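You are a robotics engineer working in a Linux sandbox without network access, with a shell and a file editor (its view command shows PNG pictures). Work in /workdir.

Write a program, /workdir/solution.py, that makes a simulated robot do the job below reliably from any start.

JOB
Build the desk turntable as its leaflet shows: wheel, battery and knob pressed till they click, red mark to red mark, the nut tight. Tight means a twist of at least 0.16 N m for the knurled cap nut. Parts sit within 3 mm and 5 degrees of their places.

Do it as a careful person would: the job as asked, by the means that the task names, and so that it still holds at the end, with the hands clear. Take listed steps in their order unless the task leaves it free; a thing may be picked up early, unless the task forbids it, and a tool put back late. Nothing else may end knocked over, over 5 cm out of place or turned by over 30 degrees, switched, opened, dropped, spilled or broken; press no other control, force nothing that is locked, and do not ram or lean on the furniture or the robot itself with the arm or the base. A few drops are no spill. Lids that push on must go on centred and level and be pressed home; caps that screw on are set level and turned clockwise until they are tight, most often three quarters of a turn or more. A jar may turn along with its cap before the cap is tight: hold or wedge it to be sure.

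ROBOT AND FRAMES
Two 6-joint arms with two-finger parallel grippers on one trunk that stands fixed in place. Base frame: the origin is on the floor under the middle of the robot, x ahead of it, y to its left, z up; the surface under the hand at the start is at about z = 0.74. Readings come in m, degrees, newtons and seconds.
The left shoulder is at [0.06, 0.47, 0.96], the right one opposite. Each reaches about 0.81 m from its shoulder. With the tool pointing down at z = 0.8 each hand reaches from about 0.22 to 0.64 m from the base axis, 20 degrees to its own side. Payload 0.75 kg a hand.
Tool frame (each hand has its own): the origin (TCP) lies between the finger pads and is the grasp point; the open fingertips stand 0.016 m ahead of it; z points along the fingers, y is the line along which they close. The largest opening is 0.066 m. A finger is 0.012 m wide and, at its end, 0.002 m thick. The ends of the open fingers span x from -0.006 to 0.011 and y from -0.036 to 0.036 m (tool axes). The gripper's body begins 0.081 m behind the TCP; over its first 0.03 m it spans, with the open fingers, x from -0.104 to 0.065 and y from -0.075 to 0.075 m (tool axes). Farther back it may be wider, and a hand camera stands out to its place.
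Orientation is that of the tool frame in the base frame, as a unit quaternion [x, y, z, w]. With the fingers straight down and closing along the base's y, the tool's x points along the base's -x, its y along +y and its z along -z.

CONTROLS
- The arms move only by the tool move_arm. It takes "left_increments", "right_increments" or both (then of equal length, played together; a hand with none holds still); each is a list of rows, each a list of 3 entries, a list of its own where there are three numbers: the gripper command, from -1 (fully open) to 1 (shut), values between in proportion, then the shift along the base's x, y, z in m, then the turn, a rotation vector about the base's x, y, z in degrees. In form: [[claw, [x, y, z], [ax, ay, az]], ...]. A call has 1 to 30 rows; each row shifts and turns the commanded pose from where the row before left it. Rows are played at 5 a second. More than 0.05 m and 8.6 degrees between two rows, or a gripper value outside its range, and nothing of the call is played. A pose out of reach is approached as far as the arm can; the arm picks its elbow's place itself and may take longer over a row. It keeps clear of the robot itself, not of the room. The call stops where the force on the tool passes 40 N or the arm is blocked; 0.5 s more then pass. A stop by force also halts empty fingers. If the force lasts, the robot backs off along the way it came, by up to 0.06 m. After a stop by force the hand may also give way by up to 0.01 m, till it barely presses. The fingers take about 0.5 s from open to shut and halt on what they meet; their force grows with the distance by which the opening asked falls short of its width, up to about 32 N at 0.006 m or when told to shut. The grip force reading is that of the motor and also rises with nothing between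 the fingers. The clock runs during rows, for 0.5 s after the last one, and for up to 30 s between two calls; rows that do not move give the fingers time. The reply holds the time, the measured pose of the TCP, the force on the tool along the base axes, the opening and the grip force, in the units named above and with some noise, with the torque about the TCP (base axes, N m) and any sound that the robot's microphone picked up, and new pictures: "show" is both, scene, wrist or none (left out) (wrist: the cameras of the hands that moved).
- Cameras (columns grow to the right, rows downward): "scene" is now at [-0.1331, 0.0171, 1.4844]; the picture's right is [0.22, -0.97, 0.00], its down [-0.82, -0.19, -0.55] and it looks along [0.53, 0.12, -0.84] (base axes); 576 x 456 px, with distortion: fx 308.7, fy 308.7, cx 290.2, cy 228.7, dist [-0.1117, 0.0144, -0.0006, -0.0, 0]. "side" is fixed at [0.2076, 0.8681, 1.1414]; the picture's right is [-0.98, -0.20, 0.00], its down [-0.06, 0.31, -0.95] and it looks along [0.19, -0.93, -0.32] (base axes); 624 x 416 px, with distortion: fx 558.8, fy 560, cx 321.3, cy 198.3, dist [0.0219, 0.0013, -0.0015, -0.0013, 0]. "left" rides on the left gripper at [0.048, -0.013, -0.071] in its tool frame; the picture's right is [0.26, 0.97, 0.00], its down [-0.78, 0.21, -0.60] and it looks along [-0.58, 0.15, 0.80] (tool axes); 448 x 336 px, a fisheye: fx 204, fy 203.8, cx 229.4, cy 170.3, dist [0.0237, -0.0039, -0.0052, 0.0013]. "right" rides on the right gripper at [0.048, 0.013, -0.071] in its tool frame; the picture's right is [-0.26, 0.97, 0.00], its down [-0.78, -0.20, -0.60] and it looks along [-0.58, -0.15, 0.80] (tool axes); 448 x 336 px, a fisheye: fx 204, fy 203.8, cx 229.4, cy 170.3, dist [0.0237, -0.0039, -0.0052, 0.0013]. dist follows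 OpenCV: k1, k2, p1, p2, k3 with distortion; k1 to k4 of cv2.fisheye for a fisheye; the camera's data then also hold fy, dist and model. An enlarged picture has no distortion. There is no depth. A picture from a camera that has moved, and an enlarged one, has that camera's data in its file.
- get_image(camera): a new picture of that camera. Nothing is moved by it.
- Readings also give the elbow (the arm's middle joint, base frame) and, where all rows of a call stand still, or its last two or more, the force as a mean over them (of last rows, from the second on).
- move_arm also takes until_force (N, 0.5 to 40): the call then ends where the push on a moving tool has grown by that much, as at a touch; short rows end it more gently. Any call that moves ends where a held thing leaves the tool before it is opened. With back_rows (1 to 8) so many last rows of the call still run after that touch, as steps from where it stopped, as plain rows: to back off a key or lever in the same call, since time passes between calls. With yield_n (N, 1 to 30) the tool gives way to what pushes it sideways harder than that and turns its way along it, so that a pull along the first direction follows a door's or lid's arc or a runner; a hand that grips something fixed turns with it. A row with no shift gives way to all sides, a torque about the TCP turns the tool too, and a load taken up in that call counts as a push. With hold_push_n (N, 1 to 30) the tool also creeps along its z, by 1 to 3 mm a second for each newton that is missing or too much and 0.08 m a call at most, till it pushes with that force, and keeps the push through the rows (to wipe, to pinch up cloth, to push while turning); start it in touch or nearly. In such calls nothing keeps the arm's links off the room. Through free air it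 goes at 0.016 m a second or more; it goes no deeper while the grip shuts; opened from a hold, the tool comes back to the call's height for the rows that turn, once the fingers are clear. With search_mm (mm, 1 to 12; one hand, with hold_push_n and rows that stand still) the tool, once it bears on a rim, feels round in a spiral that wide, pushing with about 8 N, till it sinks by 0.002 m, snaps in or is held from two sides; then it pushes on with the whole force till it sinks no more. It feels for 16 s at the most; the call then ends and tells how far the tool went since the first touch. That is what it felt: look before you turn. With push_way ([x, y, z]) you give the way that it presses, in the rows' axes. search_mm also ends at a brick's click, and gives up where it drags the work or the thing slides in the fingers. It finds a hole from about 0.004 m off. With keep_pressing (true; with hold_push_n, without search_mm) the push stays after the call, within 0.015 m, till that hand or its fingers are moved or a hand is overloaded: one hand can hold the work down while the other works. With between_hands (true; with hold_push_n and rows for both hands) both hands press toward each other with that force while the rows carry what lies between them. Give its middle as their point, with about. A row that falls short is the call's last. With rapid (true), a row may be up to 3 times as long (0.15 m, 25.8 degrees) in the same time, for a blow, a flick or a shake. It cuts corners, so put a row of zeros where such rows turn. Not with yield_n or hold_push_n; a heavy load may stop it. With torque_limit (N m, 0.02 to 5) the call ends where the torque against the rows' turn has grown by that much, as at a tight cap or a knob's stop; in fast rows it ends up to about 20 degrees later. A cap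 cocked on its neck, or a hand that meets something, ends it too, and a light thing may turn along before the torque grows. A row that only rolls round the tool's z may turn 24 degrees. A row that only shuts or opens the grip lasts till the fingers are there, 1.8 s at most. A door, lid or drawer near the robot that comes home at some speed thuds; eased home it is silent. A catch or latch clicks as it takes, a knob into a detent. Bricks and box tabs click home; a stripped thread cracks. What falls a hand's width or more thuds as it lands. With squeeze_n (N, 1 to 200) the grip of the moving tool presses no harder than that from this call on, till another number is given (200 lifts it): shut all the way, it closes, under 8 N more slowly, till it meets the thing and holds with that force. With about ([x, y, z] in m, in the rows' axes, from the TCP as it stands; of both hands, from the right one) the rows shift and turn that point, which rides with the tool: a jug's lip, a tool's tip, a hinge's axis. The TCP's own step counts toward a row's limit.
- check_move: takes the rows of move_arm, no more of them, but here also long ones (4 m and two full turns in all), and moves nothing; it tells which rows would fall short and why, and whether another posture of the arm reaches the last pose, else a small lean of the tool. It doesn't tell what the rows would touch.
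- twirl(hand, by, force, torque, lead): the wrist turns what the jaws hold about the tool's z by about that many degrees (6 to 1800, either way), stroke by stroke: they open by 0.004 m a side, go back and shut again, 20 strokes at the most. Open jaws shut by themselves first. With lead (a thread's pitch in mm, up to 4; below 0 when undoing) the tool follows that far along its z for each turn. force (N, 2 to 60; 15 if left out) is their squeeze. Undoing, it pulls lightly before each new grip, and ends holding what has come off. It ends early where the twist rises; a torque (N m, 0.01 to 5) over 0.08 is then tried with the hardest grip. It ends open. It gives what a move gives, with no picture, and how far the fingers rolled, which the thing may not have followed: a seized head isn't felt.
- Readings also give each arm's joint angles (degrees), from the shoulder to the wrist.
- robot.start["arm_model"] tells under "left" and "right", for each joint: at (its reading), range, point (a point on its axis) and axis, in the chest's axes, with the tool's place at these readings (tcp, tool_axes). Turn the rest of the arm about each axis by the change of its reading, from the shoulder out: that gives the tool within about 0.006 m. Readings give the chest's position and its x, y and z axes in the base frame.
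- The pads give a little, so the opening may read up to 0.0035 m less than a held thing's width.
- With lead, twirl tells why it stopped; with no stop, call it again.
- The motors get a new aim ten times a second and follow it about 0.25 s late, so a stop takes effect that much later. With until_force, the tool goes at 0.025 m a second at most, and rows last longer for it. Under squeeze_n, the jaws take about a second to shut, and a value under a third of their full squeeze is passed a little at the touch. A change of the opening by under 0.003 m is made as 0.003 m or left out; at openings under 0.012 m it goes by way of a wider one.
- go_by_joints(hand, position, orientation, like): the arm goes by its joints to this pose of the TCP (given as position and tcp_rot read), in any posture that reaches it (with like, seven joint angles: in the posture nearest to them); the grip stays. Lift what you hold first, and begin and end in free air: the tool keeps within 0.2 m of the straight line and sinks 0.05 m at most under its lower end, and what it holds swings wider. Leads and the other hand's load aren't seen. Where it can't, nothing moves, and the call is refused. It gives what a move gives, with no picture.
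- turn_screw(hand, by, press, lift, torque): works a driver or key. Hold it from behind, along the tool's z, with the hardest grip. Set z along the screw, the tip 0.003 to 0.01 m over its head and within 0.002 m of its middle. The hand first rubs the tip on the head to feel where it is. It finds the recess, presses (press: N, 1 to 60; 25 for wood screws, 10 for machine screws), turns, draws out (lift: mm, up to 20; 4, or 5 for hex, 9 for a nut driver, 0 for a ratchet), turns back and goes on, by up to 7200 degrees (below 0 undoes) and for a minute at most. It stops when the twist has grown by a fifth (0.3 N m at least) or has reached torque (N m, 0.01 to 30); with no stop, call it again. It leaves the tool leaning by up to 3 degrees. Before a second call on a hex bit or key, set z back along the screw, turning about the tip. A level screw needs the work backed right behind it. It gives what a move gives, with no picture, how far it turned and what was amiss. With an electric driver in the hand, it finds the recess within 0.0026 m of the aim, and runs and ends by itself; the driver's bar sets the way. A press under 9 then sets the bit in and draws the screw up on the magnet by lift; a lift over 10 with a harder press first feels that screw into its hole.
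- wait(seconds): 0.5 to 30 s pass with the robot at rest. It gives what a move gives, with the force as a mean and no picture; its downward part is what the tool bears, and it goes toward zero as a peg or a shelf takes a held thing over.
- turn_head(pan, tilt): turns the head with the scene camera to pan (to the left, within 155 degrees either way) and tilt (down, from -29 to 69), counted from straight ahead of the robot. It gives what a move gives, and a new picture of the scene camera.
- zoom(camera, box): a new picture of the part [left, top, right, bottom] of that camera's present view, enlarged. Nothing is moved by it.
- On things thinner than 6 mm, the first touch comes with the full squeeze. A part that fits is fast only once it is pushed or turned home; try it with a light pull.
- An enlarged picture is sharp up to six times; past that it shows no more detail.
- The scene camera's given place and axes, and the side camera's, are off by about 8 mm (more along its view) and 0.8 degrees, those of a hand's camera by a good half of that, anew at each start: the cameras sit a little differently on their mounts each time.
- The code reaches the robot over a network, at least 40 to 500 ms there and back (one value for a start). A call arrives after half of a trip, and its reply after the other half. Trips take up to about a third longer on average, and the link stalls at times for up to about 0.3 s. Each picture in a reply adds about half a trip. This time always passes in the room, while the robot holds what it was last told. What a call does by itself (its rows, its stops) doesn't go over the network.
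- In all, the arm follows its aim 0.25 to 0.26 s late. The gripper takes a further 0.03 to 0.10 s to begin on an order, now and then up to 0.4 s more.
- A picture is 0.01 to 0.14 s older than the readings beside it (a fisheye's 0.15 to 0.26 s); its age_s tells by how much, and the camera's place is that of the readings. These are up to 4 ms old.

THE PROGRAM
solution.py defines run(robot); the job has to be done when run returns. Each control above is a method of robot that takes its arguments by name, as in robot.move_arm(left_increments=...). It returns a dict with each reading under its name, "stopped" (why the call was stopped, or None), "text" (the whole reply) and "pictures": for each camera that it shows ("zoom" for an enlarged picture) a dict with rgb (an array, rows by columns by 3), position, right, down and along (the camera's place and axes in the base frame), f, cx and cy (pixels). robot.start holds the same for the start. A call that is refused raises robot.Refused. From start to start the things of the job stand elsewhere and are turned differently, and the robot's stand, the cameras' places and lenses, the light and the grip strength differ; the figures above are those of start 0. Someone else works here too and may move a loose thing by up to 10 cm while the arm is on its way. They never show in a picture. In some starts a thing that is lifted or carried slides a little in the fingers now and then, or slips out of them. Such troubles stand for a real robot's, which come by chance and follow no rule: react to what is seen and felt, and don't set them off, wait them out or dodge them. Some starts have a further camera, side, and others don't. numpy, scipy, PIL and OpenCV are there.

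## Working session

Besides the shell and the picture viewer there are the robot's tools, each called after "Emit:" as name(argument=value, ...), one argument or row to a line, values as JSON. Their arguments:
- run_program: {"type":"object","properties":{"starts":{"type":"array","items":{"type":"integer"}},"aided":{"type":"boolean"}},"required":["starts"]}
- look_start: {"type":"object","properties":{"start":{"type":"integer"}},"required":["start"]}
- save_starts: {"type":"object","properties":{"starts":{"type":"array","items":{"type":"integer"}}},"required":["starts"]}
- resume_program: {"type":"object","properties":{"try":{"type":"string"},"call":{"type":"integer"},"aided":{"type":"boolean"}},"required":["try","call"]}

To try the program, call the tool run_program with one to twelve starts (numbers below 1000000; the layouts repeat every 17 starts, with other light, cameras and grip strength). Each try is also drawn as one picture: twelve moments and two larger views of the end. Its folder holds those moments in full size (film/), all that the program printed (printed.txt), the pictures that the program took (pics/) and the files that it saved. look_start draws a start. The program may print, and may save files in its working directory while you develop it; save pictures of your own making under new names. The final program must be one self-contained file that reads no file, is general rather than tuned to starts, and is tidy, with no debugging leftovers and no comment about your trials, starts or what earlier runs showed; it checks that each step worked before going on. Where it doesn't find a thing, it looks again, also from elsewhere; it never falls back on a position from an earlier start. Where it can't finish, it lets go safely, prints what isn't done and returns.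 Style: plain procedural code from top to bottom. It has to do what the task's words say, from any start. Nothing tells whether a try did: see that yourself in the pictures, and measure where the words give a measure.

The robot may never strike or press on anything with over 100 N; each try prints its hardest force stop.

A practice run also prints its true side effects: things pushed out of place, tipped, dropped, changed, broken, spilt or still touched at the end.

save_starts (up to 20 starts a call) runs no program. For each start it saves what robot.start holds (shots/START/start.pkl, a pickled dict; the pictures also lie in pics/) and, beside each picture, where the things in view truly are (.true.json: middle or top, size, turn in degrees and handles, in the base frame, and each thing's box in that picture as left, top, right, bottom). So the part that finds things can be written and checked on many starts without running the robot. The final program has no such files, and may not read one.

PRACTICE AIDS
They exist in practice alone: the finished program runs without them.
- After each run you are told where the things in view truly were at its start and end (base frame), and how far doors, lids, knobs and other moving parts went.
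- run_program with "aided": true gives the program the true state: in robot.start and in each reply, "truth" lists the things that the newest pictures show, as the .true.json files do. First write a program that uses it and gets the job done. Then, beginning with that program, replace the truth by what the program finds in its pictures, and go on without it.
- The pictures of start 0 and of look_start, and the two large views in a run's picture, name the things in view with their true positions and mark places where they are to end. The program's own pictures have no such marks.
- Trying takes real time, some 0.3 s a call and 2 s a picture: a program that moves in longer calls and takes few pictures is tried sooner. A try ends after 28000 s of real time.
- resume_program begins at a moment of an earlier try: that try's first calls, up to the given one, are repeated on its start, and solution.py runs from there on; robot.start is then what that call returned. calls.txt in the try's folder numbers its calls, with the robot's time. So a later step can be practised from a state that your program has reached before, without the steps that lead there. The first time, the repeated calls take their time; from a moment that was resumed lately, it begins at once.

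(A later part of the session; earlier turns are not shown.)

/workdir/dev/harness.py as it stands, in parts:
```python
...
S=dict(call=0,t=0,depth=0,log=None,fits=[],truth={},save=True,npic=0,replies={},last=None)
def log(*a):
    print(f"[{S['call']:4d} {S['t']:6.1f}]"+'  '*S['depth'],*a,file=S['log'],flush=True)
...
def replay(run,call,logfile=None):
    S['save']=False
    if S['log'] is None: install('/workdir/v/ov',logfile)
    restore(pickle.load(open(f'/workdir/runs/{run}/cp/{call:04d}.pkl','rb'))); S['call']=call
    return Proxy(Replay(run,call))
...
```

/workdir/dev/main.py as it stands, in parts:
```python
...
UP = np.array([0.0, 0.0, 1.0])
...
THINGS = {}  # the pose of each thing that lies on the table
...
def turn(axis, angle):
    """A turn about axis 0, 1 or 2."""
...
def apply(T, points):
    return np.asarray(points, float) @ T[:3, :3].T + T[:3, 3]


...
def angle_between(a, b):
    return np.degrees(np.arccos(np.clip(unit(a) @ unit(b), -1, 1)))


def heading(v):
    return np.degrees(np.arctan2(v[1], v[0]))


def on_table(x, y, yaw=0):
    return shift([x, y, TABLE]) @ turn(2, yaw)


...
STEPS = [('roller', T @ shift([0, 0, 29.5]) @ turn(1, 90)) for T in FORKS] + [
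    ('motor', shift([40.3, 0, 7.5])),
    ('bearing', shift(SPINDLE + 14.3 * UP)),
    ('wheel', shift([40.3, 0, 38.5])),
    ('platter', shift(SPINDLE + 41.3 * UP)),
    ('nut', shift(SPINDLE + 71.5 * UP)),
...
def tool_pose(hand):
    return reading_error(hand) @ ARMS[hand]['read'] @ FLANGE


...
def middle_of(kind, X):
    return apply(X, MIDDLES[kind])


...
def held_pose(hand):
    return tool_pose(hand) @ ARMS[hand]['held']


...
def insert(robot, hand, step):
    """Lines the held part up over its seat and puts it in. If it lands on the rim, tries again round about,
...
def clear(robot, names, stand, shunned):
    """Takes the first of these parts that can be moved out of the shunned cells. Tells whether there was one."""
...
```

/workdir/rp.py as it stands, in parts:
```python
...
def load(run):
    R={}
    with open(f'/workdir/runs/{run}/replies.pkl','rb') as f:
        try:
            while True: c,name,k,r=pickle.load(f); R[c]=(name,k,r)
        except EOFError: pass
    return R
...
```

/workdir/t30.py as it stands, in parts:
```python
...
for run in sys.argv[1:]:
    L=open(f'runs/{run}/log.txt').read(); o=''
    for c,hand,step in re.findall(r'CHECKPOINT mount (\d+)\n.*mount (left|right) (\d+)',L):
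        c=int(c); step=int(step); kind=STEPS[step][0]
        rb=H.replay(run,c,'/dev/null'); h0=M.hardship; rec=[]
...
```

```bash
cd /workdir && cat dev/harness.py && cat lg mo && cat t32.py && cat st.py | head -60
```

```text
"""Dev harness: logs, overlays, checkpoints, replay."""
import sys, os, time, pickle, copy, traceback, glob
sys.path.insert(0,'/workdir/dev')
import numpy as np, cv2
import main as M
np.set_printoptions(precision=1,suppress=True,linewidth=200)
S=dict(call=0,t=0,depth=0,log=None,fits=[],truth={},save=True,npic=0,replies={},last=None)
def log(*a):
    print(f"[{S['call']:4d} {S['t']:6.1f}]"+'  '*S['depth'],*a,file=S['log'],flush=True)
class Proxy:
    def __init__(s,robot): s.robot=robot; s.start=robot.start; s.Refused=robot.Refused
    def __getattr__(s,name):
        def call(**k):
            S['call']+=1
            try: r=getattr(s.robot,name)(**k)
            except s.Refused as e: log('REFUSED',name,e); raise
            S['t']=r.get('time_s',S['t'])
            if 'left_position' in r: S['last']=r
            if S['save']:
                with open('replies.pkl','ab') as f:
                    pickle.dump((S['call'],name,k,{**r,'pictures':{c:{a:b for a,b in p.items() if a!='rgb' or name=='turn_head'} for c,p in r.get('pictures',{}).items()}}),f)
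            extra=[l for l in r['text'].split('\n') if not l.startswith(('time_s','left_','right_','chest','head pan','left joints allow','right joints allow','truth')) and l.strip()]
            if r.get('heard'): log('heard',r['heard'])
            extra=[l for l in extra if not l.startswith(('stops so far','heard'))]
            if name!='zoom' and (r.get('stopped') or extra and name!='turn_head' and extra!=['ok']): log('<<',name,r.get('stopped'),' | '.join(extra)[:300])
            seen={}
            for t in r.get('truth') or []: seen.setdefault(t['name'],[]).append(t)
            S['truth'].update(seen)
            return r
        return call
def short(a):
    if isinstance(a,np.ndarray):
        if a.shape==(4,4): return f"<{a[0,3]:.1f},{a[1,3]:.1f},{a[2,3]:.1f} t{M.angle_between(a[:3,2],M.UP*np.sign(a[2,2]+1e-9)):.1f} y{M.heading(a[:,0]):.0f}>"
        return str(a) if a.size<8 else '.'
    if isinstance(a,dict): return ('{'+' '.join(f'{k}={short(v)}' for k,v in a.items() if k!='grip')+'}') if 'grip' in a else '.'
    if isinstance(a,tuple): return '('+' '.join(map(short,a))+')'
    if isinstance(a,(float,np.floating)): return f'{a:.2f}'
    if isinstance(a,(str,int,bool,np.bool_,np.integer)) or a is None: return str(a)
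    return ''
def overlay(tag):
    byview={}
    for shape,X,q,views,blinds in S['fits']:
        for v in views:
            e=byview.setdefault(id(v),(v,{}))[1]; k=len(shape['edges'])
            if k not in e or q>e[k][2]: e[k]=(shape,X,q,blinds)
    S['fits'].clear()
    for v,e in byview.values():
        im=np.clip(v['image'],0,255).astype('u1'); y=14
        for shape,X,q,blinds in e.values():
            for u in M.outline(v.get('shape',shape),X,v,blinds,5)[1]: cv2.circle(im,(int(u[0]*16),int(u[1]*16)),12,(255,0,255),-1,cv2.LINE_AA,4)
        cv2.putText(im,f"{v.get('call',0)} {tag} "+' '.join(f'{x[2]:.2f}' for x in e.values()),(3,14),0,0.5,(255,0,0),1,cv2.LINE_AA)
        cv2.imwrite(f"{S['dir']}/{v.get('call',0):04d}_{tag}.jpg",im[...,::-1],[1,92])
    return [[round(x[2],2) for x in e.values()] for v,e in byview.values()]
def trace(name,pic=False,post=None,enter=False):
    if not hasattr(M,name): return
    f=getattr(M,name)
    def g(*a,**k):
        args=' '.join(filter(None,map(short,a)))
        if enter: log(name,args); S['depth']+=1
        if pic: S['fits'].clear()
        try: r=f(*a,**k)
        finally: S['depth']-=enter
        o=overlay(name) if pic else ''
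        p=post(r,*a) if post else ''
        if p is not None: log('=',name,'' if enter else args,'->',short(r),o,p)
        return r
    setattr(M,name,g)
def miss(r,robot,hand,target,*a,**k):
    L=S['last']; return f"err{M.offset(M.tool_pose(hand),target)} F{np.array(L[hand+'_wrist_force'])}"
def state(): return copy.deepcopy((M.ARMS,M.THINGS,{k:v for k,v in M.WORLD.items()}))
def restore(st):
    for d,s in zip((M.ARMS,M.THINGS,M.WORLD),copy.deepcopy(st)): d.clear(); d.update(s)
def checkpoint():
    if S['save']: pickle.dump(state(),open(f"cp/{S['call']:04d}.pkl",'wb'))
def install(dir='ov',logfile='log.txt'):
    S['log']=open(logfile,'w') if logfile else sys.stdout; S['dir']=dir; os.makedirs(dir,exist_ok=True)
    if S['save']: os.makedirs('cp',exist_ok=True)
    fit=M.fit
    def fit2(shape,X,views,freedom,blinds=(),*a,**k):
        r=fit(shape,X,views,freedom,blinds,*a,**k); S['fits'].append((shape,r[0],r[1],views,blinds)); return r
    M.fit=fit2
    zoom=M.zoom
    def zoom2(*a,**k):
        v=zoom(*a,**k); v['call']=S['call']; return v
    M.zoom=zoom2
    ov=M.overview
    def ov2(*a,**k):
        S['view']=ov(*a,**k); return S['view']
    M.overview=ov2
    def surveyed(r,*a,**k):
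        S['fits'].clear(); v=S['view']; im=np.clip(v['image'],0,255).astype('u1')
        for n,X in M.THINGS.items():
            for u in M.outline(M.shape_of(M.kind_of(n)),X,v,M.obstacles(n),3)[1]: cv2.circle(im,(int(u[0]*16),int(u[1]*16)),8,(255,0,255),-1,cv2.LINE_AA,4)
        cv2.imwrite(f"{S['dir']}/{v['call']:04d}_survey.jpg",im[...,::-1],[1,92])
        return 'missing '+str([n for n in M.NAMES if n not in M.THINGS and n not in M.WORLD['done'].values()])
    trace('survey',post=surveyed); trace('search',post=lambda r,robot,n,*a:short(M.THINGS.get(n)))
    for n in ('calibrate','advance','pick','mount','insert','pull_base','set_down','tighten','put_aside','tap_home','audit','look_around','twist_nut','grip_nut','make_room','click_home','hook_in','start_thread','wiggle_in'): trace(n,enter=True)
    trace('find_fingers'); trace('choose_stand'); trace('plan'); trace('solve_zeros',post=lambda *a:str([M.ARMS[h]['zero'] for h in M.SIDE]))
    trace('inspect',True,lambda r,robot,h,n:short(M.THINGS.get(n)))
    trace('find_held',True,lambda r,robot,h,*a:f"{M.ARMS[h]['held'][:3,3]} z{M.ARMS[h]['held'][:3,2]*57.3} w{M.ARMS[h]['opening']:.1f}")
    trace('find_base',True,lambda *a:short(M.THINGS.get('base')))
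    trace('check_seat',True,lambda r,robot,h,step,*a:'' if r[0] is None else str(M.offset(r[0],M.nearest_alike(M.STEPS[step][0],M.THINGS['base']@M.STEPS[step][1],r[0]),M.middle_of(M.STEPS[step][0],r[0]))))
    for n in ('glide','settle','travel','press'): trace(n,post=miss)
    trace('roll',post=lambda r,robot,h,*a,**k:f"q{M.ARMS[h]['joints'][5]:.1f} T{r[h+'_wrist_torque'][2]} w{M.ARMS[h]['opening']:.1f} z{M.held_pose(h)[2,3]-M.THINGS['base'][2,3]:.1f}")
    trace('set_jaws',post=lambda r,robot,h,*a:f"w{M.ARMS[h]['opening']:.1f}")
    for n in ('next_move','mount','tighten'):
        def wrap(f,n=n):
            def g(*a,**k):
                log('---- CHECKPOINT',n,S['call']); checkpoint()
                try: return f(*a,**k)
                except Exception:
                    if n=='next_move': log('EXC',traceback.format_exc()); S['depth']=0
                    raise
            return g
        setattr(M,n,wrap(getattr(M,n)))
def go(robot,body=None,resume=None):
    install(); p=Proxy(robot)
    if resume:
        restore(pickle.load(open(f'/workdir/runs/{resume[0]}/cp/{resume[1]:04d}.pkl','rb'))); S['call']=resume[1]; S['last']=robot.start
        M.wake=lambda r:None; M.WORLD.setdefault('doubts',{})
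    t=time.time()
    try: (body or M.run)(p)
    except Exception as e:
        log(traceback.format_exc()); print('EXC',repr(e)[:200])
    print('done',len(M.WORLD['done']),'cpu',round(time.process_time()),'calls',S['call'],'t',S['t'],'real',round(time.time()-t))
class Replay:
    class Refused(Exception): pass
    def __init__(s,run,call):
        s.run=f'/workdir/runs/{run}'; s.R={}; s.n=call; s.start=None
        with open(s.run+'/replies.pkl','rb') as f:
            try:
                while True: c,name,k,r=pickle.load(f); s.R[c]=(name,k,r)
            except EOFError: pass
        fs=sorted(glob.glob(s.run+'/pics/*_zoom.png'),key=lambda f:int(f.split('/')[-1].split('_')[0])); cs=[c for c in s.R if s.R[c][0]=='zoom']
        s.files=dict(zip(cs,fs[len(fs)-len(cs):]))
    def __getattr__(s,name):
        def call(**k):
            s.n+=1; n,kk,r=s.R[s.n]
            if n!=name: raise StopIteration(f'diverged at {s.n}: {name} vs {n}')
            r=copy.deepcopy(r)
            if name=='zoom': r['pictures']['zoom']['rgb']=cv2.imread(s.files[s.n])[...,::-1]
            return r
        return call
def replay(run,call,logfile=None):
    S['save']=False
    if S['log'] is None: install('/workdir/v/ov',logfile)
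    restore(pickle.load(open(f'/workdir/runs/{run}/cp/{call:04d}.pkl','rb'))); S['call']=call
    return Proxy(Replay(run,call))
def truth(robot,cam,*names):
    r=robot.zoom(camera=cam,box=[60,30,390,300])
    return [(t['name'][-5:],[round(1000*c) for c in t['centre']],t['yaw'],t['tilt'],*[{a:b} for a,b in t.items() if a not in('name','centre','yaw','tilt','size','foot_top_z','box')]) for t in r.get('truth',[]) if any(n in t['name'] for n in names)]
#!/bin/bash
# lg RUN [from] [to] [regex]: compact log
grep -v "joints allow\|CHECKPOINT\|= search" /workdir/runs/$1/log.txt | awk -v a=${2:-0} -v b=${3:-99999} '{n=substr($0,2,4)+0; if(n>=a&&n<=b) print}' | sed -E 's/^\[ *([0-9]+) +([0-9]+)\.[0-9]\] */\1 /; s/ -> (True|None)//; s/ +/ /g; s/(glide|settle|travel|press) (left|right) <[^>]*>/\1/; s/ (left|right) / /; s/(move_arm None )?hand out of reach, approached as far as the arm can://; s/(plan [a-z]+( [0-9])?) <[^>]*>/\1/; s/ = / /; s/the commanded pose is now.*//' | grep -E "${4:-.}" | cut -c1-${W:-170}
#!/bin/bash
# mo cols scale files...
python3 /workdir/montage.py /workdir/v/a.png "$@"
import sys; sys.path.insert(0,'dev')
import harness as H, numpy as np
import main as M
from main import *
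rb=H.replay(sys.argv[1],int(sys.argv[2]),'/dev/null'); name=sys.argv[3]; kind=kind_of(name)
s0=M.search
def s(robot,n,view,scope):
    if n!=name: return s0(robot,n,view,scope)
    print('---',view['source'],view['call'])
    for point in np.unique(candidates(kind, view, scope, ()) + candidates(kind, view, scope, ('base', 'holder')), axis=0):
        X,q=recognise(kind,view,point,0.6*SIZES[kind])
        print(point,middle_of(kind,X),H.short(X),round(q,2),round(colour_match(kind,X,view),2),plausible(kind,X))
    return s0(robot,n,view,scope)
M.search=s
try: M.next_move(rb)
except Exception as e: print(repr(e))
import re,glob,sys,numpy as np,collections
np.set_printoptions(precision=2,suppress=True,linewidth=200)
I=collections.defaultdict(list); C=collections.defaultdict(list); Hd=collections.defaultdict(list); P=collections.defaultdict(list); B=[]
K=['roller']*3+'motor bearing wheel platter nut guard knob battery'.split()
for f in sorted(sum([glob.glob(f'runs/{p}*/log.txt') for p in sys.argv[1:]],[])):
    part=None; n=0
    for l in open(f):
        if m:=re.search(r'\] +advance (\w+)',l): part=m[1]
        if m:=re.search(r'= inspect \w+ (\w+).*\[\[(.*)\]\] (\S+)',l): I[m[1]].append(float(m[2].split(',')[-1])*(-1 if m[3]=='None' else 1))
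        if m:=re.search(r'= check_seat \w+ (\d+) .*(True|False)\) \[\[(.*?)\]\] \[(.*)\]',l): C[K[int(m[1])]].append([float(m[3].split(',')[-1]),*map(float,m[4].split())])
        if m:=re.search(r'= find_held .*\[\[(.*?)\]\]',l): Hd[part].append(float(m[1])); n+=1
        if m:=re.search(r'= find_base .*\[\[(.*?)\]\]',l): B.append(float(m[1].split(',')[-1]))
        if re.search(r'\] +insert ',l): n=0
        if re.search(r'= insert ',l): P[part].append(n if '<' in l else -n)
print('inspect'); [print(' ',k,len(v),np.sort(v)[:8],np.median(v)) for k,v in I.items()]
print('held'); [print(' ',k,len(v),np.sort(v)[:6],np.median(v)) for k,v in Hd.items()]
print('base',np.sort(B)[:10],np.median(B))
print('seat')
for k,v in C.items():
    v=np.array(v); print(' ',k,len(v),'q',v[:,0].min(),'xy',np.sort(np.hypot(v[:,1],v[:,2]))[-3:],'z',np.percentile(v[:,3],[0,10,50,90,100]),'ang',np.sort(np.linalg.norm(v[:,4:],axis=1))[-3:])
print('pecks'); [print(' ',k,dict(sorted(collections.Counter(v).items()))) for k,v in P.items()]
```

```bash
cd /workdir; df -h /workdir | tail -1; du -sh runs
```

```text
/dev/vda        252G   12G   70G  14% /
9.6G	runs
```

```bash
cd /workdir && W=150 ./lg 027_start79 355 515 "glide|settle|insert|find_held|wiggle|plan|advance" | head -120
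```

```text
355 glide err[ 0.5 -0.5 -2.7 -0.2 0.1 -0.1] F[-0.2 -0.7 -4.9]
362 glide err[-2.3 1.2 -2.7 0.1 0.2 0. ] F[ 0. 1.3 -4.4]
365 plan platter -> {hand=right width=36 pick=<561.2,-257.1,769.3 t7.0 y178> put=<367.5,-62.5,812.2 t7.5 y-156> place=None cost=0.07} 
365 advance platter 6
365 plan platter None -> {hand=right width=36 pick=<561.2,-257.1,769.3 t7.0 y178> put=<367.5,-62.5,812.2 t7.5 y-156> place=None cost=0.07} 
368 glide err[-0.9 0.4 -1.6 0. -0.1 -0. ] F[1.5 1.2 1.6]
368 settle err[-0.9 0.4 -1.6 0. -0.1 -0. ] F[1.5 1.2 1.6]
369 glide err[-0.2 1.3 0.1 0. -0.1 0.1] F[-7.3 -2.6 2.8]
369 settle err[-0.2 1.3 0.1 0. -0.1 0.1] F[-7.3 -2.6 2.8]
371 glide err[-2.7 -0.9 -6.2 -0.3 0.8 -0.2] F[ 0.7 -0.6 -6.4]
372 insert 6
373 find_held [[0.79]] [ 5.3 0. 30.9] z[ -7.4 0.1 -56.8] w35.4
375 glide err[-1.9 -0.4 -3.1 -0.2 0.1 -0.1] F[0.4 1.8 1.5]
376 glide err[-0.4 -0.2 -0.2 -0.1 0.3 0. ] F[-1. -2.2 -4.5]
376 settle err[-0.4 -0.2 -0.2 -0.1 0.3 0. ] F[-1. -2.2 -4.5]
377 glide err[-0.6 0.3 -0.5 -0.2 0.3 0.1] F[0.3 1.2 2.1]
378 glide err[-0.1 0.5 4.4 -0.1 0.1 0.2] F[-1.6 -1.7 10. ]
379 glide err[-0.6 -0.9 -3.3 -0.6 0.3 0. ] F[ 0.4 0.1 -6.6]
380 find_held [[0.77]] [ 6.3 0.1 30.7] z[-10.1 -0.1 -56.4] w35.1
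382 glide err[-0.1 -1.2 -3.8 -0.3 0.4 0.1] F[ 6. 8.3 -4.6]
383 glide err[-1. -1.2 -2.6 -0.6 0.2 0.2] F[ 2. 2.5 -6.3]
384 glide err[ 0.2 1.2 0. 0.3 -0. -0.2] F[ 4.4 5.7 -4.7]
385 glide err[ 0.3 -0.2 0.3 -0.1 -0.1 -0.1] F[ 2. 2.5 -3.8]
385 settle err[ 0.3 -0.2 0.3 -0.1 -0.1 -0.1] F[ 2. 2.5 -3.8]
385 wiggle_in platter <369.3,-63.8,812.7 t9.8 y-156>
386 glide err[ 0.3 0.9 2.8 0.4 -0.2 -0.1] F[0.7 0.2 0.2]
387 wiggle_in 
388 glide err[-0.6 -0.3 1.4 -0. 0. -0.1] F[-4. -7.1 1. ]
389 glide err[-1. -1.1 4.2 -0.2 0.1 0.1] F[-3.2 -4.5 8. ]
390 glide err[-0.7 -0.7 -1.1 -0.2 0.2 -0.1] F[-0.6 -0.6 -6.7]
391 find_held [[0.77]] [ 6.4 0.1 30.7] z[-10.2 -0.2 -56.4] w35.1
393 glide err[ 0.2 -0.4 0.5 0.3 -0. 0. ] F[0.7 1.9 0.1]
393 settle err[ 0.2 -0.4 0.5 0.3 -0. 0. ] F[0.7 1.9 0.1]
393 wiggle_in platter <369.8,-65.2,812.6 t9.9 y-156>
394 glide err[ 1.1 0.4 2.8 0.4 -0.2 0.2] F[-1.8 -3.6 0.8]
395 wiggle_in 
396 glide err[-1. -0.5 0.7 -0.3 0.1 0. ] F[ -8.7 -10. -0.9]
397 glide err[-1.3 -0.4 5. -0.1 0.3 0.2] F[-5.3 -6.4 8.6]
398 glide err[-0.2 -0.3 -1.4 -0.2 0.1 -0.1] F[ 0.1 0. -6.8]
399 find_held [[0.77]] [ 6.5 0.1 30.7] z[-10.5 -0.2 -56.3] w35.1
401 glide err[ 0.5 0.8 2.1 0.4 -0.1 0. ] F[1.1 1.3 0.9]
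402 glide err[-0.2 -1. 1.3 -0.2 0. 0. ] F[-2.5 -3.9 -1.2]
403 glide err[ 0. -0.5 -1.3 -0.3 -0.1 0. ] F[-4.1 -5.1 0. ]
404 glide err[ 0. 0.4 -0.7 0. -0. -0.1] F[ 2. 2.8 -5.5]
404 settle err[ 0. 0.4 -0.7 0. -0. -0.1] F[ 2. 2.8 -5.5]
404 wiggle_in platter <370.2,-65.2,812.3 t10.3 y-156>
405 glide err[-0. 1. 1.8 0.2 0. -0.2] F[0.2 1.4 0.9]
406 wiggle_in 
407 glide err[-1.2 -0.5 1. -0.1 0.2 0.2] F[-5.8 -7.2 -1. ]
408 glide err[ 0.3 -0.1 3.8 -0. -0.2 0.1] F[-1. -0.8 10. ]
409 glide err[-0.1 0.2 -1.4 0. 0.1 -0.5] F[ 0. -1. -6.2]
410 find_held [[0.73]] [ 8.7 0.3 29.9] z[-16.8 -0.7 -54.8] w35.1
412 glide err[-0.4 -0.3 -2.1 -0.4 0.3 0.1] F[ 6.5 7.8 -4.4]
413 glide err[ 0.4 -0.4 -0.7 0.1 -0.1 -0.5] F[ 5. 7.7 -3.5]
413 settle err[ 0.4 -0.4 -0.7 0.1 -0.1 -0.5] F[ 5. 7.7 -3.5]
413 wiggle_in platter <366.6,-66.1,812.4 t16.9 y-156>
414 glide err[ 0.1 1.4 3.2 0.5 -0.3 -0.1] F[0.8 0.4 0.7]
415 wiggle_in 
416 glide err[-0.5 -0.7 2.1 -0.2 0.1 0.1] F[ -8.7 -12.2 0.3]
417 glide err[-0.6 -0.6 5.2 -0.1 -0.3 0.1] F[-4. -4.7 7.7]
418 glide err[-0. -0.4 -0.5 0. -0.2 -0.2] F[-0.3 -0.4 -6.6]
419 find_held [[0.76]] [ 9.1 0.3 29.8] z[-17.6 -0.7 -54.5] w35.1
421 glide err[ 0.3 1. 1.2 0.1 -0.1 0.2] F[ 3.5 4.7 -0.9]
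422 glide err[-0.6 -0.9 -1.6 0.1 -0.2 -0.1] F[ 0.5 1.2 -2.3]
423 glide err[-0. 0.1 0.6 0.1 -0.1 -0.3] F[-3.7 -4.3 -1.6]
423 settle err[-0. 0.1 0.6 0.1 -0.1 -0.3] F[-3.7 -4.3 -1.6]
423 wiggle_in platter <367.5,-67.8,812.6 t17.7 y-157>
424 glide err[-0.6 0.4 1.9 0. 0.3 0.2] F[-1.5 -1.3 0.1]
425 wiggle_in 
426 glide err[-0.9 -0. 0.6 -0.2 0.4 -0. ] F[-4.4 -4.5 2.8]
427 glide err[-1. 0.1 4.9 -0.2 0. -0. ] F[-3.6 -3.8 7. ]
428 glide err[-0. 0. -1. -0.2 0.1 -0.1] F[-1.1 0.6 -6.4]
429 find_held [[0.75]] [ 9.3 0.3 29.7] z[-18.5 -0.8 -54.2] w35.1
431 glide err[0.3 0.5 0.4 0.2 0.2 0.3] F[ 4.2 6.5 -3.5]
431 settle err[0.3 0.5 0.4 0.2 0.2 0.3] F[ 4.2 6.5 -3.5]
431 wiggle_in platter <366.6,-67.3,812.8 t18.7 y-157>
432 glide err[ 0.9 0.9 2.6 0.1 -0.3 -0.1] F[1.4 0.2 0.9]
433 wiggle_in 
434 glide err[-0.2 -1.3 0.4 -0.5 0.1 -0.1] F[-7.3 -9.6 1. ]
435 glide err[ 0.4 -0.8 4.1 -0.6 -0.2 -0. ] F[-4.2 -4.6 7.2]
436 glide err[ 0.2 0.1 -1.2 -0.3 0.1 -0.3] F[ 0.2 0.6 -7. ]
437 find_held [[0.76]] [10.6 0.4 29. ] z[-22.5 -1.1 -52.7] w35.1
439 glide err[ 0.1 0.5 -1.3 -0.3 0.1 -0.1] F[ 4.9 7.6 -4. ]
440 glide err[-0.2 0.4 -1.2 -0.3 0.1 -0.1] F[ 4.7 6.6 -5.3]
441 glide err[-0.1 0.5 0.2 0. -0.1 -0. ] F[ 4.7 7.4 -5.1]
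441 settle err[-0.1 0.5 0.2 0. -0.1 -0. ] F[ 4.7 7.4 -5.1]
441 wiggle_in platter <365.8,-70.7,812.6 t22.9 y-157>
442 glide err[-0.2 1. 3.4 0.4 -0.1 -0. ] F[0.6 1. 0.7]
443 wiggle_in 
444 glide err[ 1.3 1.7 5. 0.6 -0.4 0. ] F[-4.1 -6.3 -1.1]
445 glide err[-0.3 -0.7 0.4 0.2 0.1 -0.2] F[-0.5 0.2 -6.6]
446 find_held [[0.78]] [10.4 0.3 29.2] z[-21.8 -0.9 -53. ] w35.1
448 glide err[ 0.7 1.1 4.1 0.6 -0.1 -0.3] F[-4.7 -6.9 -1.3]
449 glide err[ 1.1 0.3 1.9 0.1 -0.2 0.1] F[0.3 0.5 1.3]
450 glide err[-0.5 -0.1 0.3 0.2 -0. 0. ] F[ 0.2 -0.2 -0.1]
450 settle err[-0.5 -0.1 0.3 0.2 -0. 0. ] F[ 0.2 -0.2 -0.1]
450 wiggle_in platter <366.7,-70.0,812.9 t22.2 y-157>
451 glide err[ 0.7 1. 1.7 0.2 -0.3 0. ] F[-0.7 -1.7 0.8]
452 wiggle_in 
453 glide err[-1.2 -1.7 -0.4 -0.4 0.2 -0.3] F[-5. -8.7 0.3]
454 glide err[ 0.1 -1.5 3.9 -0.4 -0.3 0.4] F[-2.5 -3.6 9.7]
455 glide err[-0.7 -0.9 -3. -0.4 0.3 0.1] F[ 0.9 1.2 -6.8]
456 find_held [[0.69]] [12. 0.4 28. ] z[-26.8 -1.2 -50.6] w34.8
458 glide err[-0.5 -0.5 -3. -0.3 0.1 0.1] F[ 4.9 8. -4.7]
459 glide err[-0.5 -0.8 -2.2 -0.3 0.2 -0.3] F[ 0.5 0.7 -6.6]
460 glide err[ 0.1 0.4 -0.5 0. -0. -0. ] F[ 2.1 4.2 -5.4]
460 settle err[ 0.1 0.4 -0.5 0. -0. -0. ] F[ 2.1 4.2 -5.4]
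460 wiggle_in platter <362.5,-69.6,814.1 t27.4 y-157>
461 glide err[ 0. 1. 3.7 0.2 -0.1 0.2] F[ 0. 1.3 -0.5]
462 wiggle_in 
463 glide err[1.4 0.9 3.2 0.3 0.1 0.1] F[-3.8 -5.5 0.4]
464 glide err[ 3.1 3.3 13.7 1.2 -1.1 0.7] F[-0.7 -3.6 9.1]
465 glide err[-0.7 -0.5 0.3 0.1 0.4 0.1] F[ 0.1 0.7 -5.7]
466 find_held [[0.75]] [12.2 0.3 27.8] z[-27.4 -1. -50.3] w34.8
468 glide err[-0.7 0.5 1.4 -0.1 -0. 0.4] F[0.1 1.9 0.3]
469 glide err[-0.1 -0.4 0.7 0. 0.1 0.2] F[-1.4 -1.6 0.5]
469 settle err[-0.1 -0.4 0.7 0. 0.1 0.2] F[-1.4 -1.6 0.5]
469 wiggle_in platter <363.2,-72.1,814.3 t28.2 y-157>
470 glide err[ 1.7 0.6 2.9 0.5 -0.3 -0.4] F[0.2 0.6 0.3]
471 wiggle_in 
```

```bash
cd /workdir && cat rp.py; python3 - <<'E'
import pickle
f=open('runs/027_start79/replies.pkl','rb')
R={}
try:
    while True:
        c,n,k,r=pickle.load(f); R[c]=(n,k,r)
except EOFError: pass
for c in (373,374,380,381):
    print(c,R[c][0],[t for t in R[c][2].get('truth',[]) if 'platter' in t['name'] or 'base' in t['name']])
E
```

```text
import sys,pickle,numpy as np
def load(run):
    R={}
    with open(f'/workdir/runs/{run}/replies.pkl','rb') as f:
        try:
            while True: c,name,k,r=pickle.load(f); R[c]=(name,k,r)
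        except EOFError: pass
    return R
if __name__=='__main__':
    R=load(sys.argv[1])
    for c in range(int(sys.argv[2]),int(sys.argv[3])+1):
        name,k,r=R[c]
        if name=='zoom':
            if len(sys.argv)>4: print(c,[(t['centre'],t['yaw'],t['tilt'],{a:b for a,b in t.items() if a not in('name','centre','yaw','tilt','size','foot_top_z','box')}) for t in r.get('truth',[]) if any(a in t['name'] for a in sys.argv[4:])])
            continue
        h=k.get('hand') or [a for a in k if 'incr' in a][0].split('_')[0]
        print(c,name,r['time_s'],np.round(np.array(r[h+'_position'])*1000,1),r[h+'_wrist_force'],r[h+'_wrist_torque'],r[h+'_gripper_width'],r[h+'_grasp_force'],r['stopped'] or '',r.get('heard',''))
373 zoom [{'name': 'turntable base', 'centre': [0.383, -0.108, 0.781], 'size': [0.25, 0.15, 0.081], 'yaw': -66.0, 'tilt': 0, 'foot_top_z': [0.74, 0.821]}, {'name': 'dotted platter', 'centre': [0.363, -0.065, 0.849], 'size': [0.14, 0.14, 0.03], 'yaw': -72.0, 'tilt': 1, 'foot_top_z': [0.833, 0.864]}]
374 zoom [{'name': 'turntable base', 'centre': [0.383, -0.108, 0.781], 'size': [0.25, 0.15, 0.081], 'yaw': -66.0, 'tilt': 0, 'foot_top_z': [0.74, 0.821]}, {'name': 'dotted platter', 'centre': [0.363, -0.066, 0.849], 'size': [0.14, 0.14, 0.03], 'yaw': -72.0, 'tilt': 1, 'foot_top_z': [0.833, 0.864]}]
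380 zoom [{'name': 'turntable base', 'centre': [0.383, -0.108, 0.781], 'size': [0.25, 0.15, 0.081], 'yaw': -66.0, 'tilt': 0, 'foot_top_z': [0.74, 0.821]}, {'name': 'dotted platter', 'centre': [0.365, -0.068, 0.843], 'size': [0.14, 0.14, 0.03], 'yaw': -73.0, 'tilt': 4, 'foot_top_z': [0.823, 0.862]}]
381 zoom [{'name': 'turntable base', 'centre': [0.383, -0.108, 0.781], 'size': [0.25, 0.15, 0.081], 'yaw': -66.0, 'tilt': 0, 'foot_top_z': [0.74, 0.821]}, {'name': 'dotted platter', 'centre': [0.365, -0.067, 0.843], 'size': [0.14, 0.14, 0.03], 'yaw': -73.0, 'tilt': 4, 'foot_top_z': [0.823, 0.863]}]
```

```bash
cd /workdir && cat > t33.py <<'E'
import sys,glob,re,pickle; sys.path.insert(0,'dev')
import harness as H, numpy as np
import main as M
from main import *
out=[]
H.overlay=lambda tag:H.S['fits'].clear()
a0=M.aim
def aim2(robot,hand,step):
    H.S['truth'].clear()
    r=a0(robot,hand,step)
    kind,seat=STEPS[step]
    tr=H.S['truth']
    b=[v for k,v in tr.items() if 'base' in k]; p=[v for k,v in tr.items() if kind in k]
    if r is not None and b and p:
        b=b[0][0]; est=middle_of(kind,held_pose(hand))
        p=min(p[0],key=lambda t:norm(np.array(t['centre'])*1000-est))
        B=on_table(1000*b['centre'][0],1000*b['centre'][1],b['yaw'])
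        if B[:3,0]@THINGS['base'][:3,0]<0: B=B@turn(2,180)
        e=(est-apply(THINGS['base'],seat[:3,3]))-(1000*np.array(p['centre'])-apply(B,seat[:3,3]))
        T=tool_pose(hand); R=turn(2,heading(T[:,1])-90)[:3,:3]
        out.append((run,kind,hand,*(R.T@e),angle_between(T[:3,2],-UP)))
    return r
M.aim=aim2
for run in [r.split('/')[1] for r in sorted(glob.glob('runs/027*'))][int(sys.argv[1])::2]:
    L=open(f'runs/{run}/log.txt').read()
    for m in re.finditer(r'CHECKPOINT mount (\d+)\n.*mount (\w+) (\d+)',L):
        if STEPS[int(m[3])][0] not in ('bearing','platter','knob','wheel','guard','motor'): continue
        rb=H.replay(run,int(m[1]),'/dev/null')
        try: M.insert(rb,m[2],int(m[3]))
        except Exception as e: print(run,m[1],repr(e)[:80])
pickle.dump(out,open(f'v/aim{sys.argv[1]}.pkl','wb'))
E
(python3 t33.py 0 & python3 t33.py 1; wait); python3 - <<'E'
import pickle,numpy as np,collections
np.set_printoptions(precision=1,suppress=True,linewidth=200)
o=pickle.load(open('/workdir/v/aim0.pkl','rb'))+pickle.load(open('/workdir/v/aim1.pkl','rb'))
d=collections.defaultdict(lambda:collections.defaultdict(list))
for run,kind,hand,*e in o: d[kind][run[-2:]+hand[0]].append(e)
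for k,v in d.items():
    print(k,np.mean([np.mean(x,0) for x in v.values()],0),np.std([np.mean(x,0) for x in v.values()],0))
    if k in('bearing','platter'): print('   ',*[f'{r}:{len(x)}{np.mean(x,0)}' for r,x in v.items()])
E
```

```text
motor [ 0.3  0.1 -0.5  6.7] [0.5 0.7 0.7 4.8]
bearing [-0.1 -0.2 -0.4  7.7] [ 0.5  0.6  1.1 10.3]
    68l:1[ 0.2 -0.3  0.4  0.4] 74l:1[-0.7 -0.4 -0.1  0.2] 76l:35[-0.6 -0.1 -1.6 30.1] 79l:1[ 0.3  0.8  0.2 14.6] 82l:1[ 0.  -0.4 -0.7  7.3] 70l:1[-1.  -1.2 -3.   0.4] 73l:1[ 0.   0.2  0.9 22. ] 75l:1[ 0.  -0.9  0.5  0.4] 81l:1[ 0.  -0.1 -0.5  0.7] 83l:1[0.9 0.6 0.4 0.6]
wheel [-28.7  65.9  40.1  12.8] [128.1 149.6   2.5  11.3]
platter [-0.8 -0.  -1.2 13.1] [1.8 0.8 1.4 6.1]
    68r:1[ 0.4 -0.5 -2.6 22.1] 74r:3[-0.6 -0.5 -0.2 14.8] 76r:1[0.4 0.1 0.  0.2] 79r:14[-1.4 -1.1 -2.9 18.8] 82r:1[-2.   0.9  0.9  7.2] 70r:3[ 0.2  0.9 -1.8 14.9] 73r:1[-0.3 -0.5 -2.2  7.8] 75r:4[-5.3  1.6 -0.9 16.8] 81r:1[ 1.5 -0.3  0.5 14.2] 83r:2[-0.9 -1.  -3.1 14.4]
guard [ 0.4  0.  -1.2  8.8] [0.6 0.5 0.5 6.4]
knob [ 0.3 -0.1 -0.6  3.4] [0.4 1.  0.5 5.9]
```

```bash
cd /workdir && python3 - <<'E'
import pickle,numpy as np,collections
np.set_printoptions(precision=1,suppress=True,linewidth=200)
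o=pickle.load(open('/workdir/v/aim0.pkl','rb'))+pickle.load(open('/workdir/v/aim1.pkl','rb'))
for r in o:
    if r[1]=='platter' and r[0][-2:] in('75','79','74','70','83','82'): print(r[0][-2:],np.array(r[3:]),end='; ')
E
grep -n "insert right 6" runs/027_start75/log.txt; W=150 ./lg 027_start75 330 460 "glide|settle|insert|find_held|find_base|wiggle|plan|advance" | sed -n '/insert 6/,/insert </p' | head -50
```

```text
74 [-0.1 -0.3 -0.1 14.6]; 74 [-0.7 -0.8 -0.1 14.3]; 74 [-1.  -0.5 -0.4 15.6]; 79 [-1.   0.4 -1.7  7.2]; 79 [-2.  -0.5 -2.1  6.7]; 79 [-2.   0.4 -1.9  9.5]; 79 [-2.1 -0.5 -2.2  9.7]; 79 [-1.2  0.1 -2.5 10.2]; 79 [-1.   0.5 -1.7 17.1]; 79 [-1.3  0.2 -2.2 17.6]; 79 [-0.8 -0.4 -2.1 18.5]; 79 [-0.5 -0.2 -2.9 22.9]; 79 [-1.6 -2.9 -4.4 21.8]; 79 [-1.3 -2.9 -3.9 27. ]; 79 [-1.2 -3.2 -4.6 28.2]; 79 [-1.3 -3.5 -5.  33.5]; 79 [-1.7 -2.5 -4.  33.8]; 82 [-2.   0.9  0.9  7.2]; 70 [-0.   0.4 -1.2 14.8]; 70 [ 0.3  1.1 -2.8 14.6]; 70 [ 0.3  1.1 -1.3 15.2]; 75 [-3.5 -0.3 -0.8 14.7]; 75 [-6.7  0.9 -1.4 14. ]; 75 [-9.3  4.9  1.4 17.4]; 75 [-1.7  1.  -2.9 20.8]; 83 [-0.7 -0.9 -3.  14.3]; 83 [-1.2 -1.1 -3.1 14.6]; 504:[ 341  581.3]     insert right 6
341 insert 6
342 find_held [[0.76]] [ 7.7 0.1 30.3] z[-14.3 0.4 -55.5] w35.3
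343 find_base <-45.0,0.0,41.3 t0.0 y0> -> . [[0.69]] <365.1,4.0,740.8 t0.1 y-52>
344 glide err[-0.6 -1.1 -2.5 -0.1 0.4 0. ] F[-4.3 -7.9 -0.9]
345 glide err[ 1.3 -1.8 -1.9 -0.4 -0.1 0. ] F[-0.3 -2. -4. ]
346 glide err[ 1.4 1. 2.3 0.2 -0. -0. ] F[-0.4 -3.2 -5. ]
347 glide err[ 0.6 0.5 0.1 0.2 -0. -0. ] F[ 3.4 5.7 -3.3]
348 glide err[-0.6 -2. -1.4 -0.4 0.2 -0.2] F[ 0.8 -0.6 -2.4]
349 glide err[-0.6 0.6 0. 0.1 0.1 0.1] F[-2.2 -5.6 -2.3]
349 settle err[-0.6 0.6 0. 0.1 0.1 0.1] F[-2.2 -5.6 -2.3]
350 glide err[-0.7 -0.5 -1.4 -0.2 0.1 0.3] F[-0.9 -0.3 0.9]
351 glide err[-0.2 0. 4.5 0. -0.2 0.1] F[-1.5 -4.2 7.7]
352 glide err[-0.7 -1.3 -3.4 -0.4 0.2 -0.2] F[-0.1 -1. -6.3]
353 find_held [[0.76]] [ 9. 0.2 29.9] z[-17.7 -0.1 -54.5] w35.0
354 find_base <-45.0,0.0,41.3 t0.0 y0> -> . [[0.75]] <367.4,4.7,740.8 t0.4 y-53>
355 glide err[-1.1 -0.6 -4. -0.2 -0.1 -0. ] F[ 6.5 11.3 -3.7]
356 glide err[-1.1 0.1 -0.5 -0.1 0.3 -0.1] F[ 1. 2.2 -4.7]
357 glide err[-0.7 -0.6 -2. -0. -0. 0.2] F[ 4.9 10.6 -2.9]
358 glide err[-0.5 -0.5 -1.5 -0. -0.1 0.2] F[-1.8 -4.1 -3.3]
359 glide err[-0.4 0.1 0.5 -0. -0. 0.1] F[-3.3 -6.3 -3.6]
359 settle err[-0.4 0.1 0.5 -0. -0. 0.1] F[-3.3 -6.3 -3.6]
359 wiggle_in platter <340.4,40.0,813.5 t17.7 y-142>
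360 glide err[-0.7 0.2 0.1 -0.2 0.2 -0.3] F[-1.3 -2.4 -0.1]
361 wiggle_in 
362 glide err[ 2. 1. 3.7 0.4 -0.2 -0.1] F[2.7 1.3 3.7]
363 glide err[ 1.3 0.4 0.8 -0.2 0.1 -0.2] F[-0.5 -1.1 -5.8]
364 find_held [[0.73]] [11.1 0.5 28.7] z[-24.4 -1.2 -51.8] w35.0
365 find_base <-45.0,0.0,41.3 t0.0 y0> -> . [[0.71]] <366.9,-0.5,737.7 t4.4 y-57>
366 glide err[ 1.8 0.2 -0.7 -0.1 0.3 -0. ] F[ 6.5 12.4 -4.3]
367 glide err[ 0.4 0.8 -0.7 0.1 -0.1 -0.3] F[ 4.4 7.4 -4.5]
368 glide err[-1.1 -0.7 -0.8 -0.4 0.2 0. ] F[ 4.7 7.7 -4.3]
369 glide err[-0.9 -0.5 -0.4 -0.3 0.1 0.2] F[ 0.9 2.2 -3.6]
370 glide err[-0.5 0.1 -0.1 0.2 0. -0.1] F[-0.4 0.6 -2.9]
370 settle err[-0.5 0.1 -0.1 0.2 0. -0.1] F[-0.4 0.6 -2.9]
370 wiggle_in platter <344.8,38.0,809.8 t20.9 y-142>
371 glide err[ 0.2 1.4 2.7 0.4 -0.2 -0.1] F[-2.3 -2.6 -1.3]
372 wiggle_in -> False 
373 glide err[ 2.1 -0.1 2.1 0.1 0.1 -0. ] F[-0.3 -0.6 -6.8]
374 find_held [[0.72]] [12.6 0.7 27.7] z[-29.3 -2. -49.2] w35.0
375 find_base <-45.0,0.0,41.3 t0.0 y0> -> . [[0.85]] <363.6,1.4,742.0 t2.0 y-52>
376 glide err[ 0.8 0.1 0.6 0.3 -0. -0. ] F[ 3.5 9.6 -4.7]
377 glide err[ 0.8 -1.3 0.5 -0.1 0.1 -0.4] F[-4.4 -6.1 -3.3]
378 glide err[ 1.2 0.1 1.6 0.2 0. -0.2] F[-4.4 -6.8 -2.6]
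379 glide err[ 1. 0.7 1.2 0.2 -0.2 0.1] F[1.2 3.6 0.4]
380 glide err[ 0.5 0.3 0.9 0.2 -0.1 0.1] F[ 1.5 3.7 -0.3]
381 glide err[-0.1 0.2 0.4 0.1 0.1 -0.1] F[-0.4 -1.9 -1.9]
381 settle err[-0.1 0.2 0.4 0.1 0.1 -0.1] F[-0.4 -1.9 -1.9]
381 wiggle_in platter <334.7,36.3,814.5 t29.1 y-142>
382 glide err[-1.1 0.2 -0.7 0. 0.2 0.1] F[-0.9 -1.8 -0.3]
383 wiggle_in 
```

```bash
cd /workdir && ./lg 027_start79 372 515 "find_base" | cut -c30-100 | tr '\n' ';'; ./mo 3 1 runs/027_start75/ov/0343* runs/027_start75/ov/0354* runs/027_start75/ov/0365* runs/027_start79/ov/0374* runs/027_start79/ov/0381* runs/027_start79/ov/0380*
```

```text
 t0.0 y0> -> . [[0.96]] <385.8,-104.9,740.0 t0.3 y-66>; t0.0 y0> -> . [[0.98]] <385.9,-104.9,739.8 t0.5 y-66>; t0.0 y0> -> . [[0.99]] <386.2,-106.3,739.7 t0.5 y-66>; t0.0 y0> -> . [[0.98]] <386.0,-107.5,739.5 t0.4 y-66>; t0.0 y0> -> . [[0.99]] <385.5,-107.1,739.9 t0.2 y-66>; t0.0 y0> -> . [[0.97]] <384.9,-108.2,739.9 t0.4 y-66>; t0.0 y0> -> . [[0.97]] <385.2,-108.8,740.0 t0.5 y-66>; t0.0 y0> -> . [[0.97]] <385.6,-110.1,740.0 t0.6 y-66>; t0.0 y0> -> . [[0.96]] <385.4,-109.9,740.1 t0.7 y-66>; t0.0 y0> -> . [[0.92]] <384.5,-110.2,742.0 t0.8 y-65>; t0.0 y0> -> . [[0.95]] <384.3,-109.9,742.2 t0.7 y-65>; t0.0 y0> -> . [[0.93]] <384.1,-109.5,742.5 t0.7 y-65>; t0.0 y0> -> . [[0.69]] <384.2,-109.4,743.0 t1.0 y-66>; t0.0 y0> -> . [[0.95]] <384.6,-110.2,742.3 t0.9 y-65>; t0.0 y0> -> . [[0.82]] <384.0,-111.6,740.4 t0.4 y-65>;
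```

View /workdir/v/a.png

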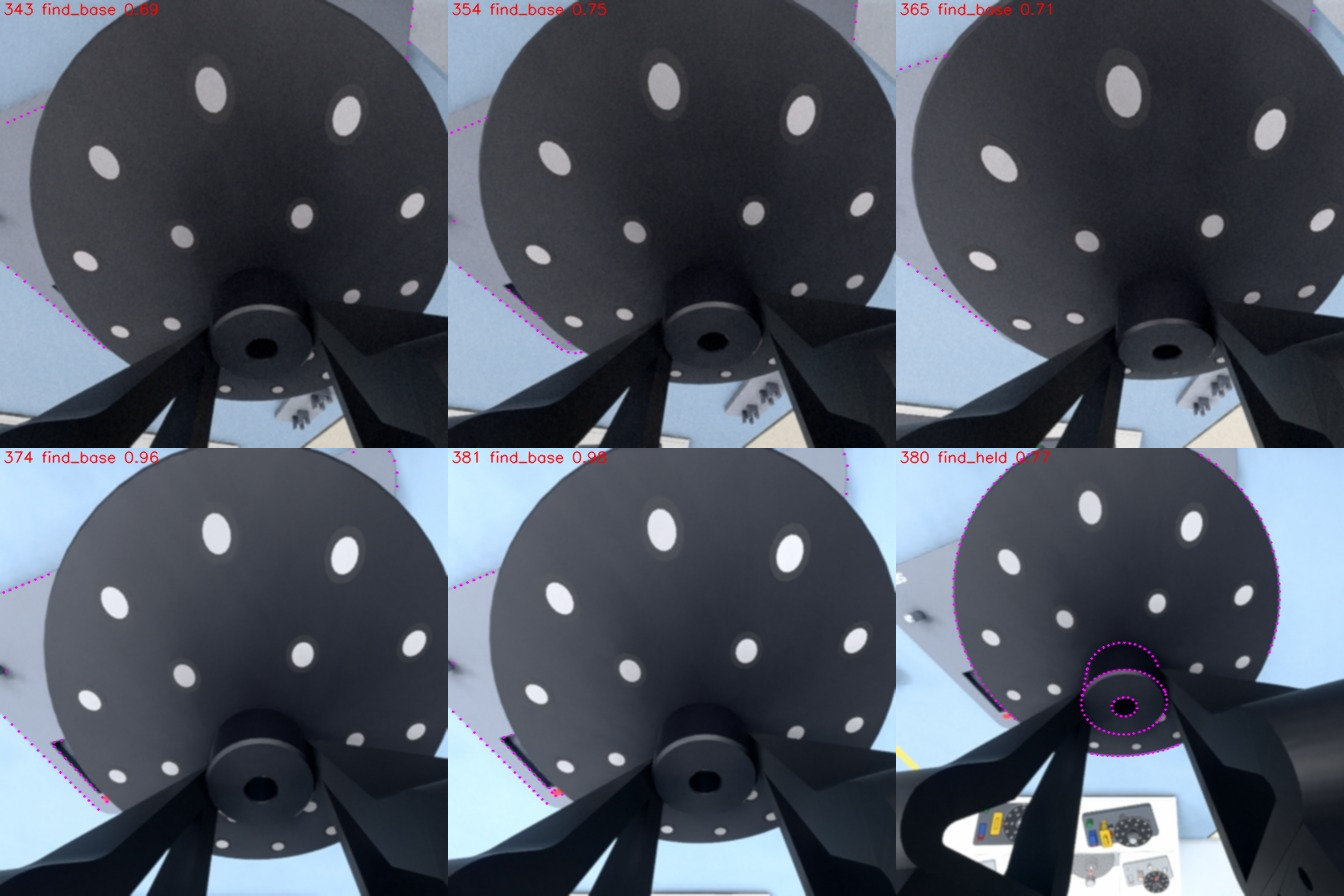

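```bash
cd /workdir && grep -n "insert left 4\|= insert" runs/027_start76/log.txt | sed -n 1,14p | cut -c1-100; W=150 ./lg 027_start76 330 400 "glide|settle|insert|find_held|find_base|wiggle|plan|advance" | sed -n '/insert 4/,$p' | head -44
```

```text
251:[ 202  390.8]     = insert  -> <351.3,-33.8,780.3 t16.0 y130>  
291:[ 229  443.3]     = insert  -> <426.2,-63.2,777.1 t20.6 y14>  
344:[ 267  526.9]     = insert  -> <356.8,-116.8,773.8 t44.5 y-18>  
392:[ 295  578.0]     = insert  -> <442.4,-143.2,777.3 t0.2 y-139>  
419:[ 312  615.0]     insert left 4
594:[ 459  899.4]     = insert  -> None  
630:[ 481  945.3]     insert left 4
817:[ 640 1250.7]     = insert  -> None  
853:[ 662 1296.5]     insert left 4
941:[ 736 1439.5]     = insert  -> <366.6,-42.4,776.9 t36.7 y113>  
987:[ 768 1506.2]     = insert  -> <417.8,-109.6,796.3 t22.2 y-52>  
1043:[ 804 1578.3]     = insert  -> <371.6,-45.2,811.7 t0.4 y-143>  
1080:[ 826 1625.4]     = insert  -> <369.2,-46.5,832.5 t0.9 y35>  
1187:[ 903 1802.8]     = insert  -> <421.8,-120.9,817.9 t7.1 y-139>  
```

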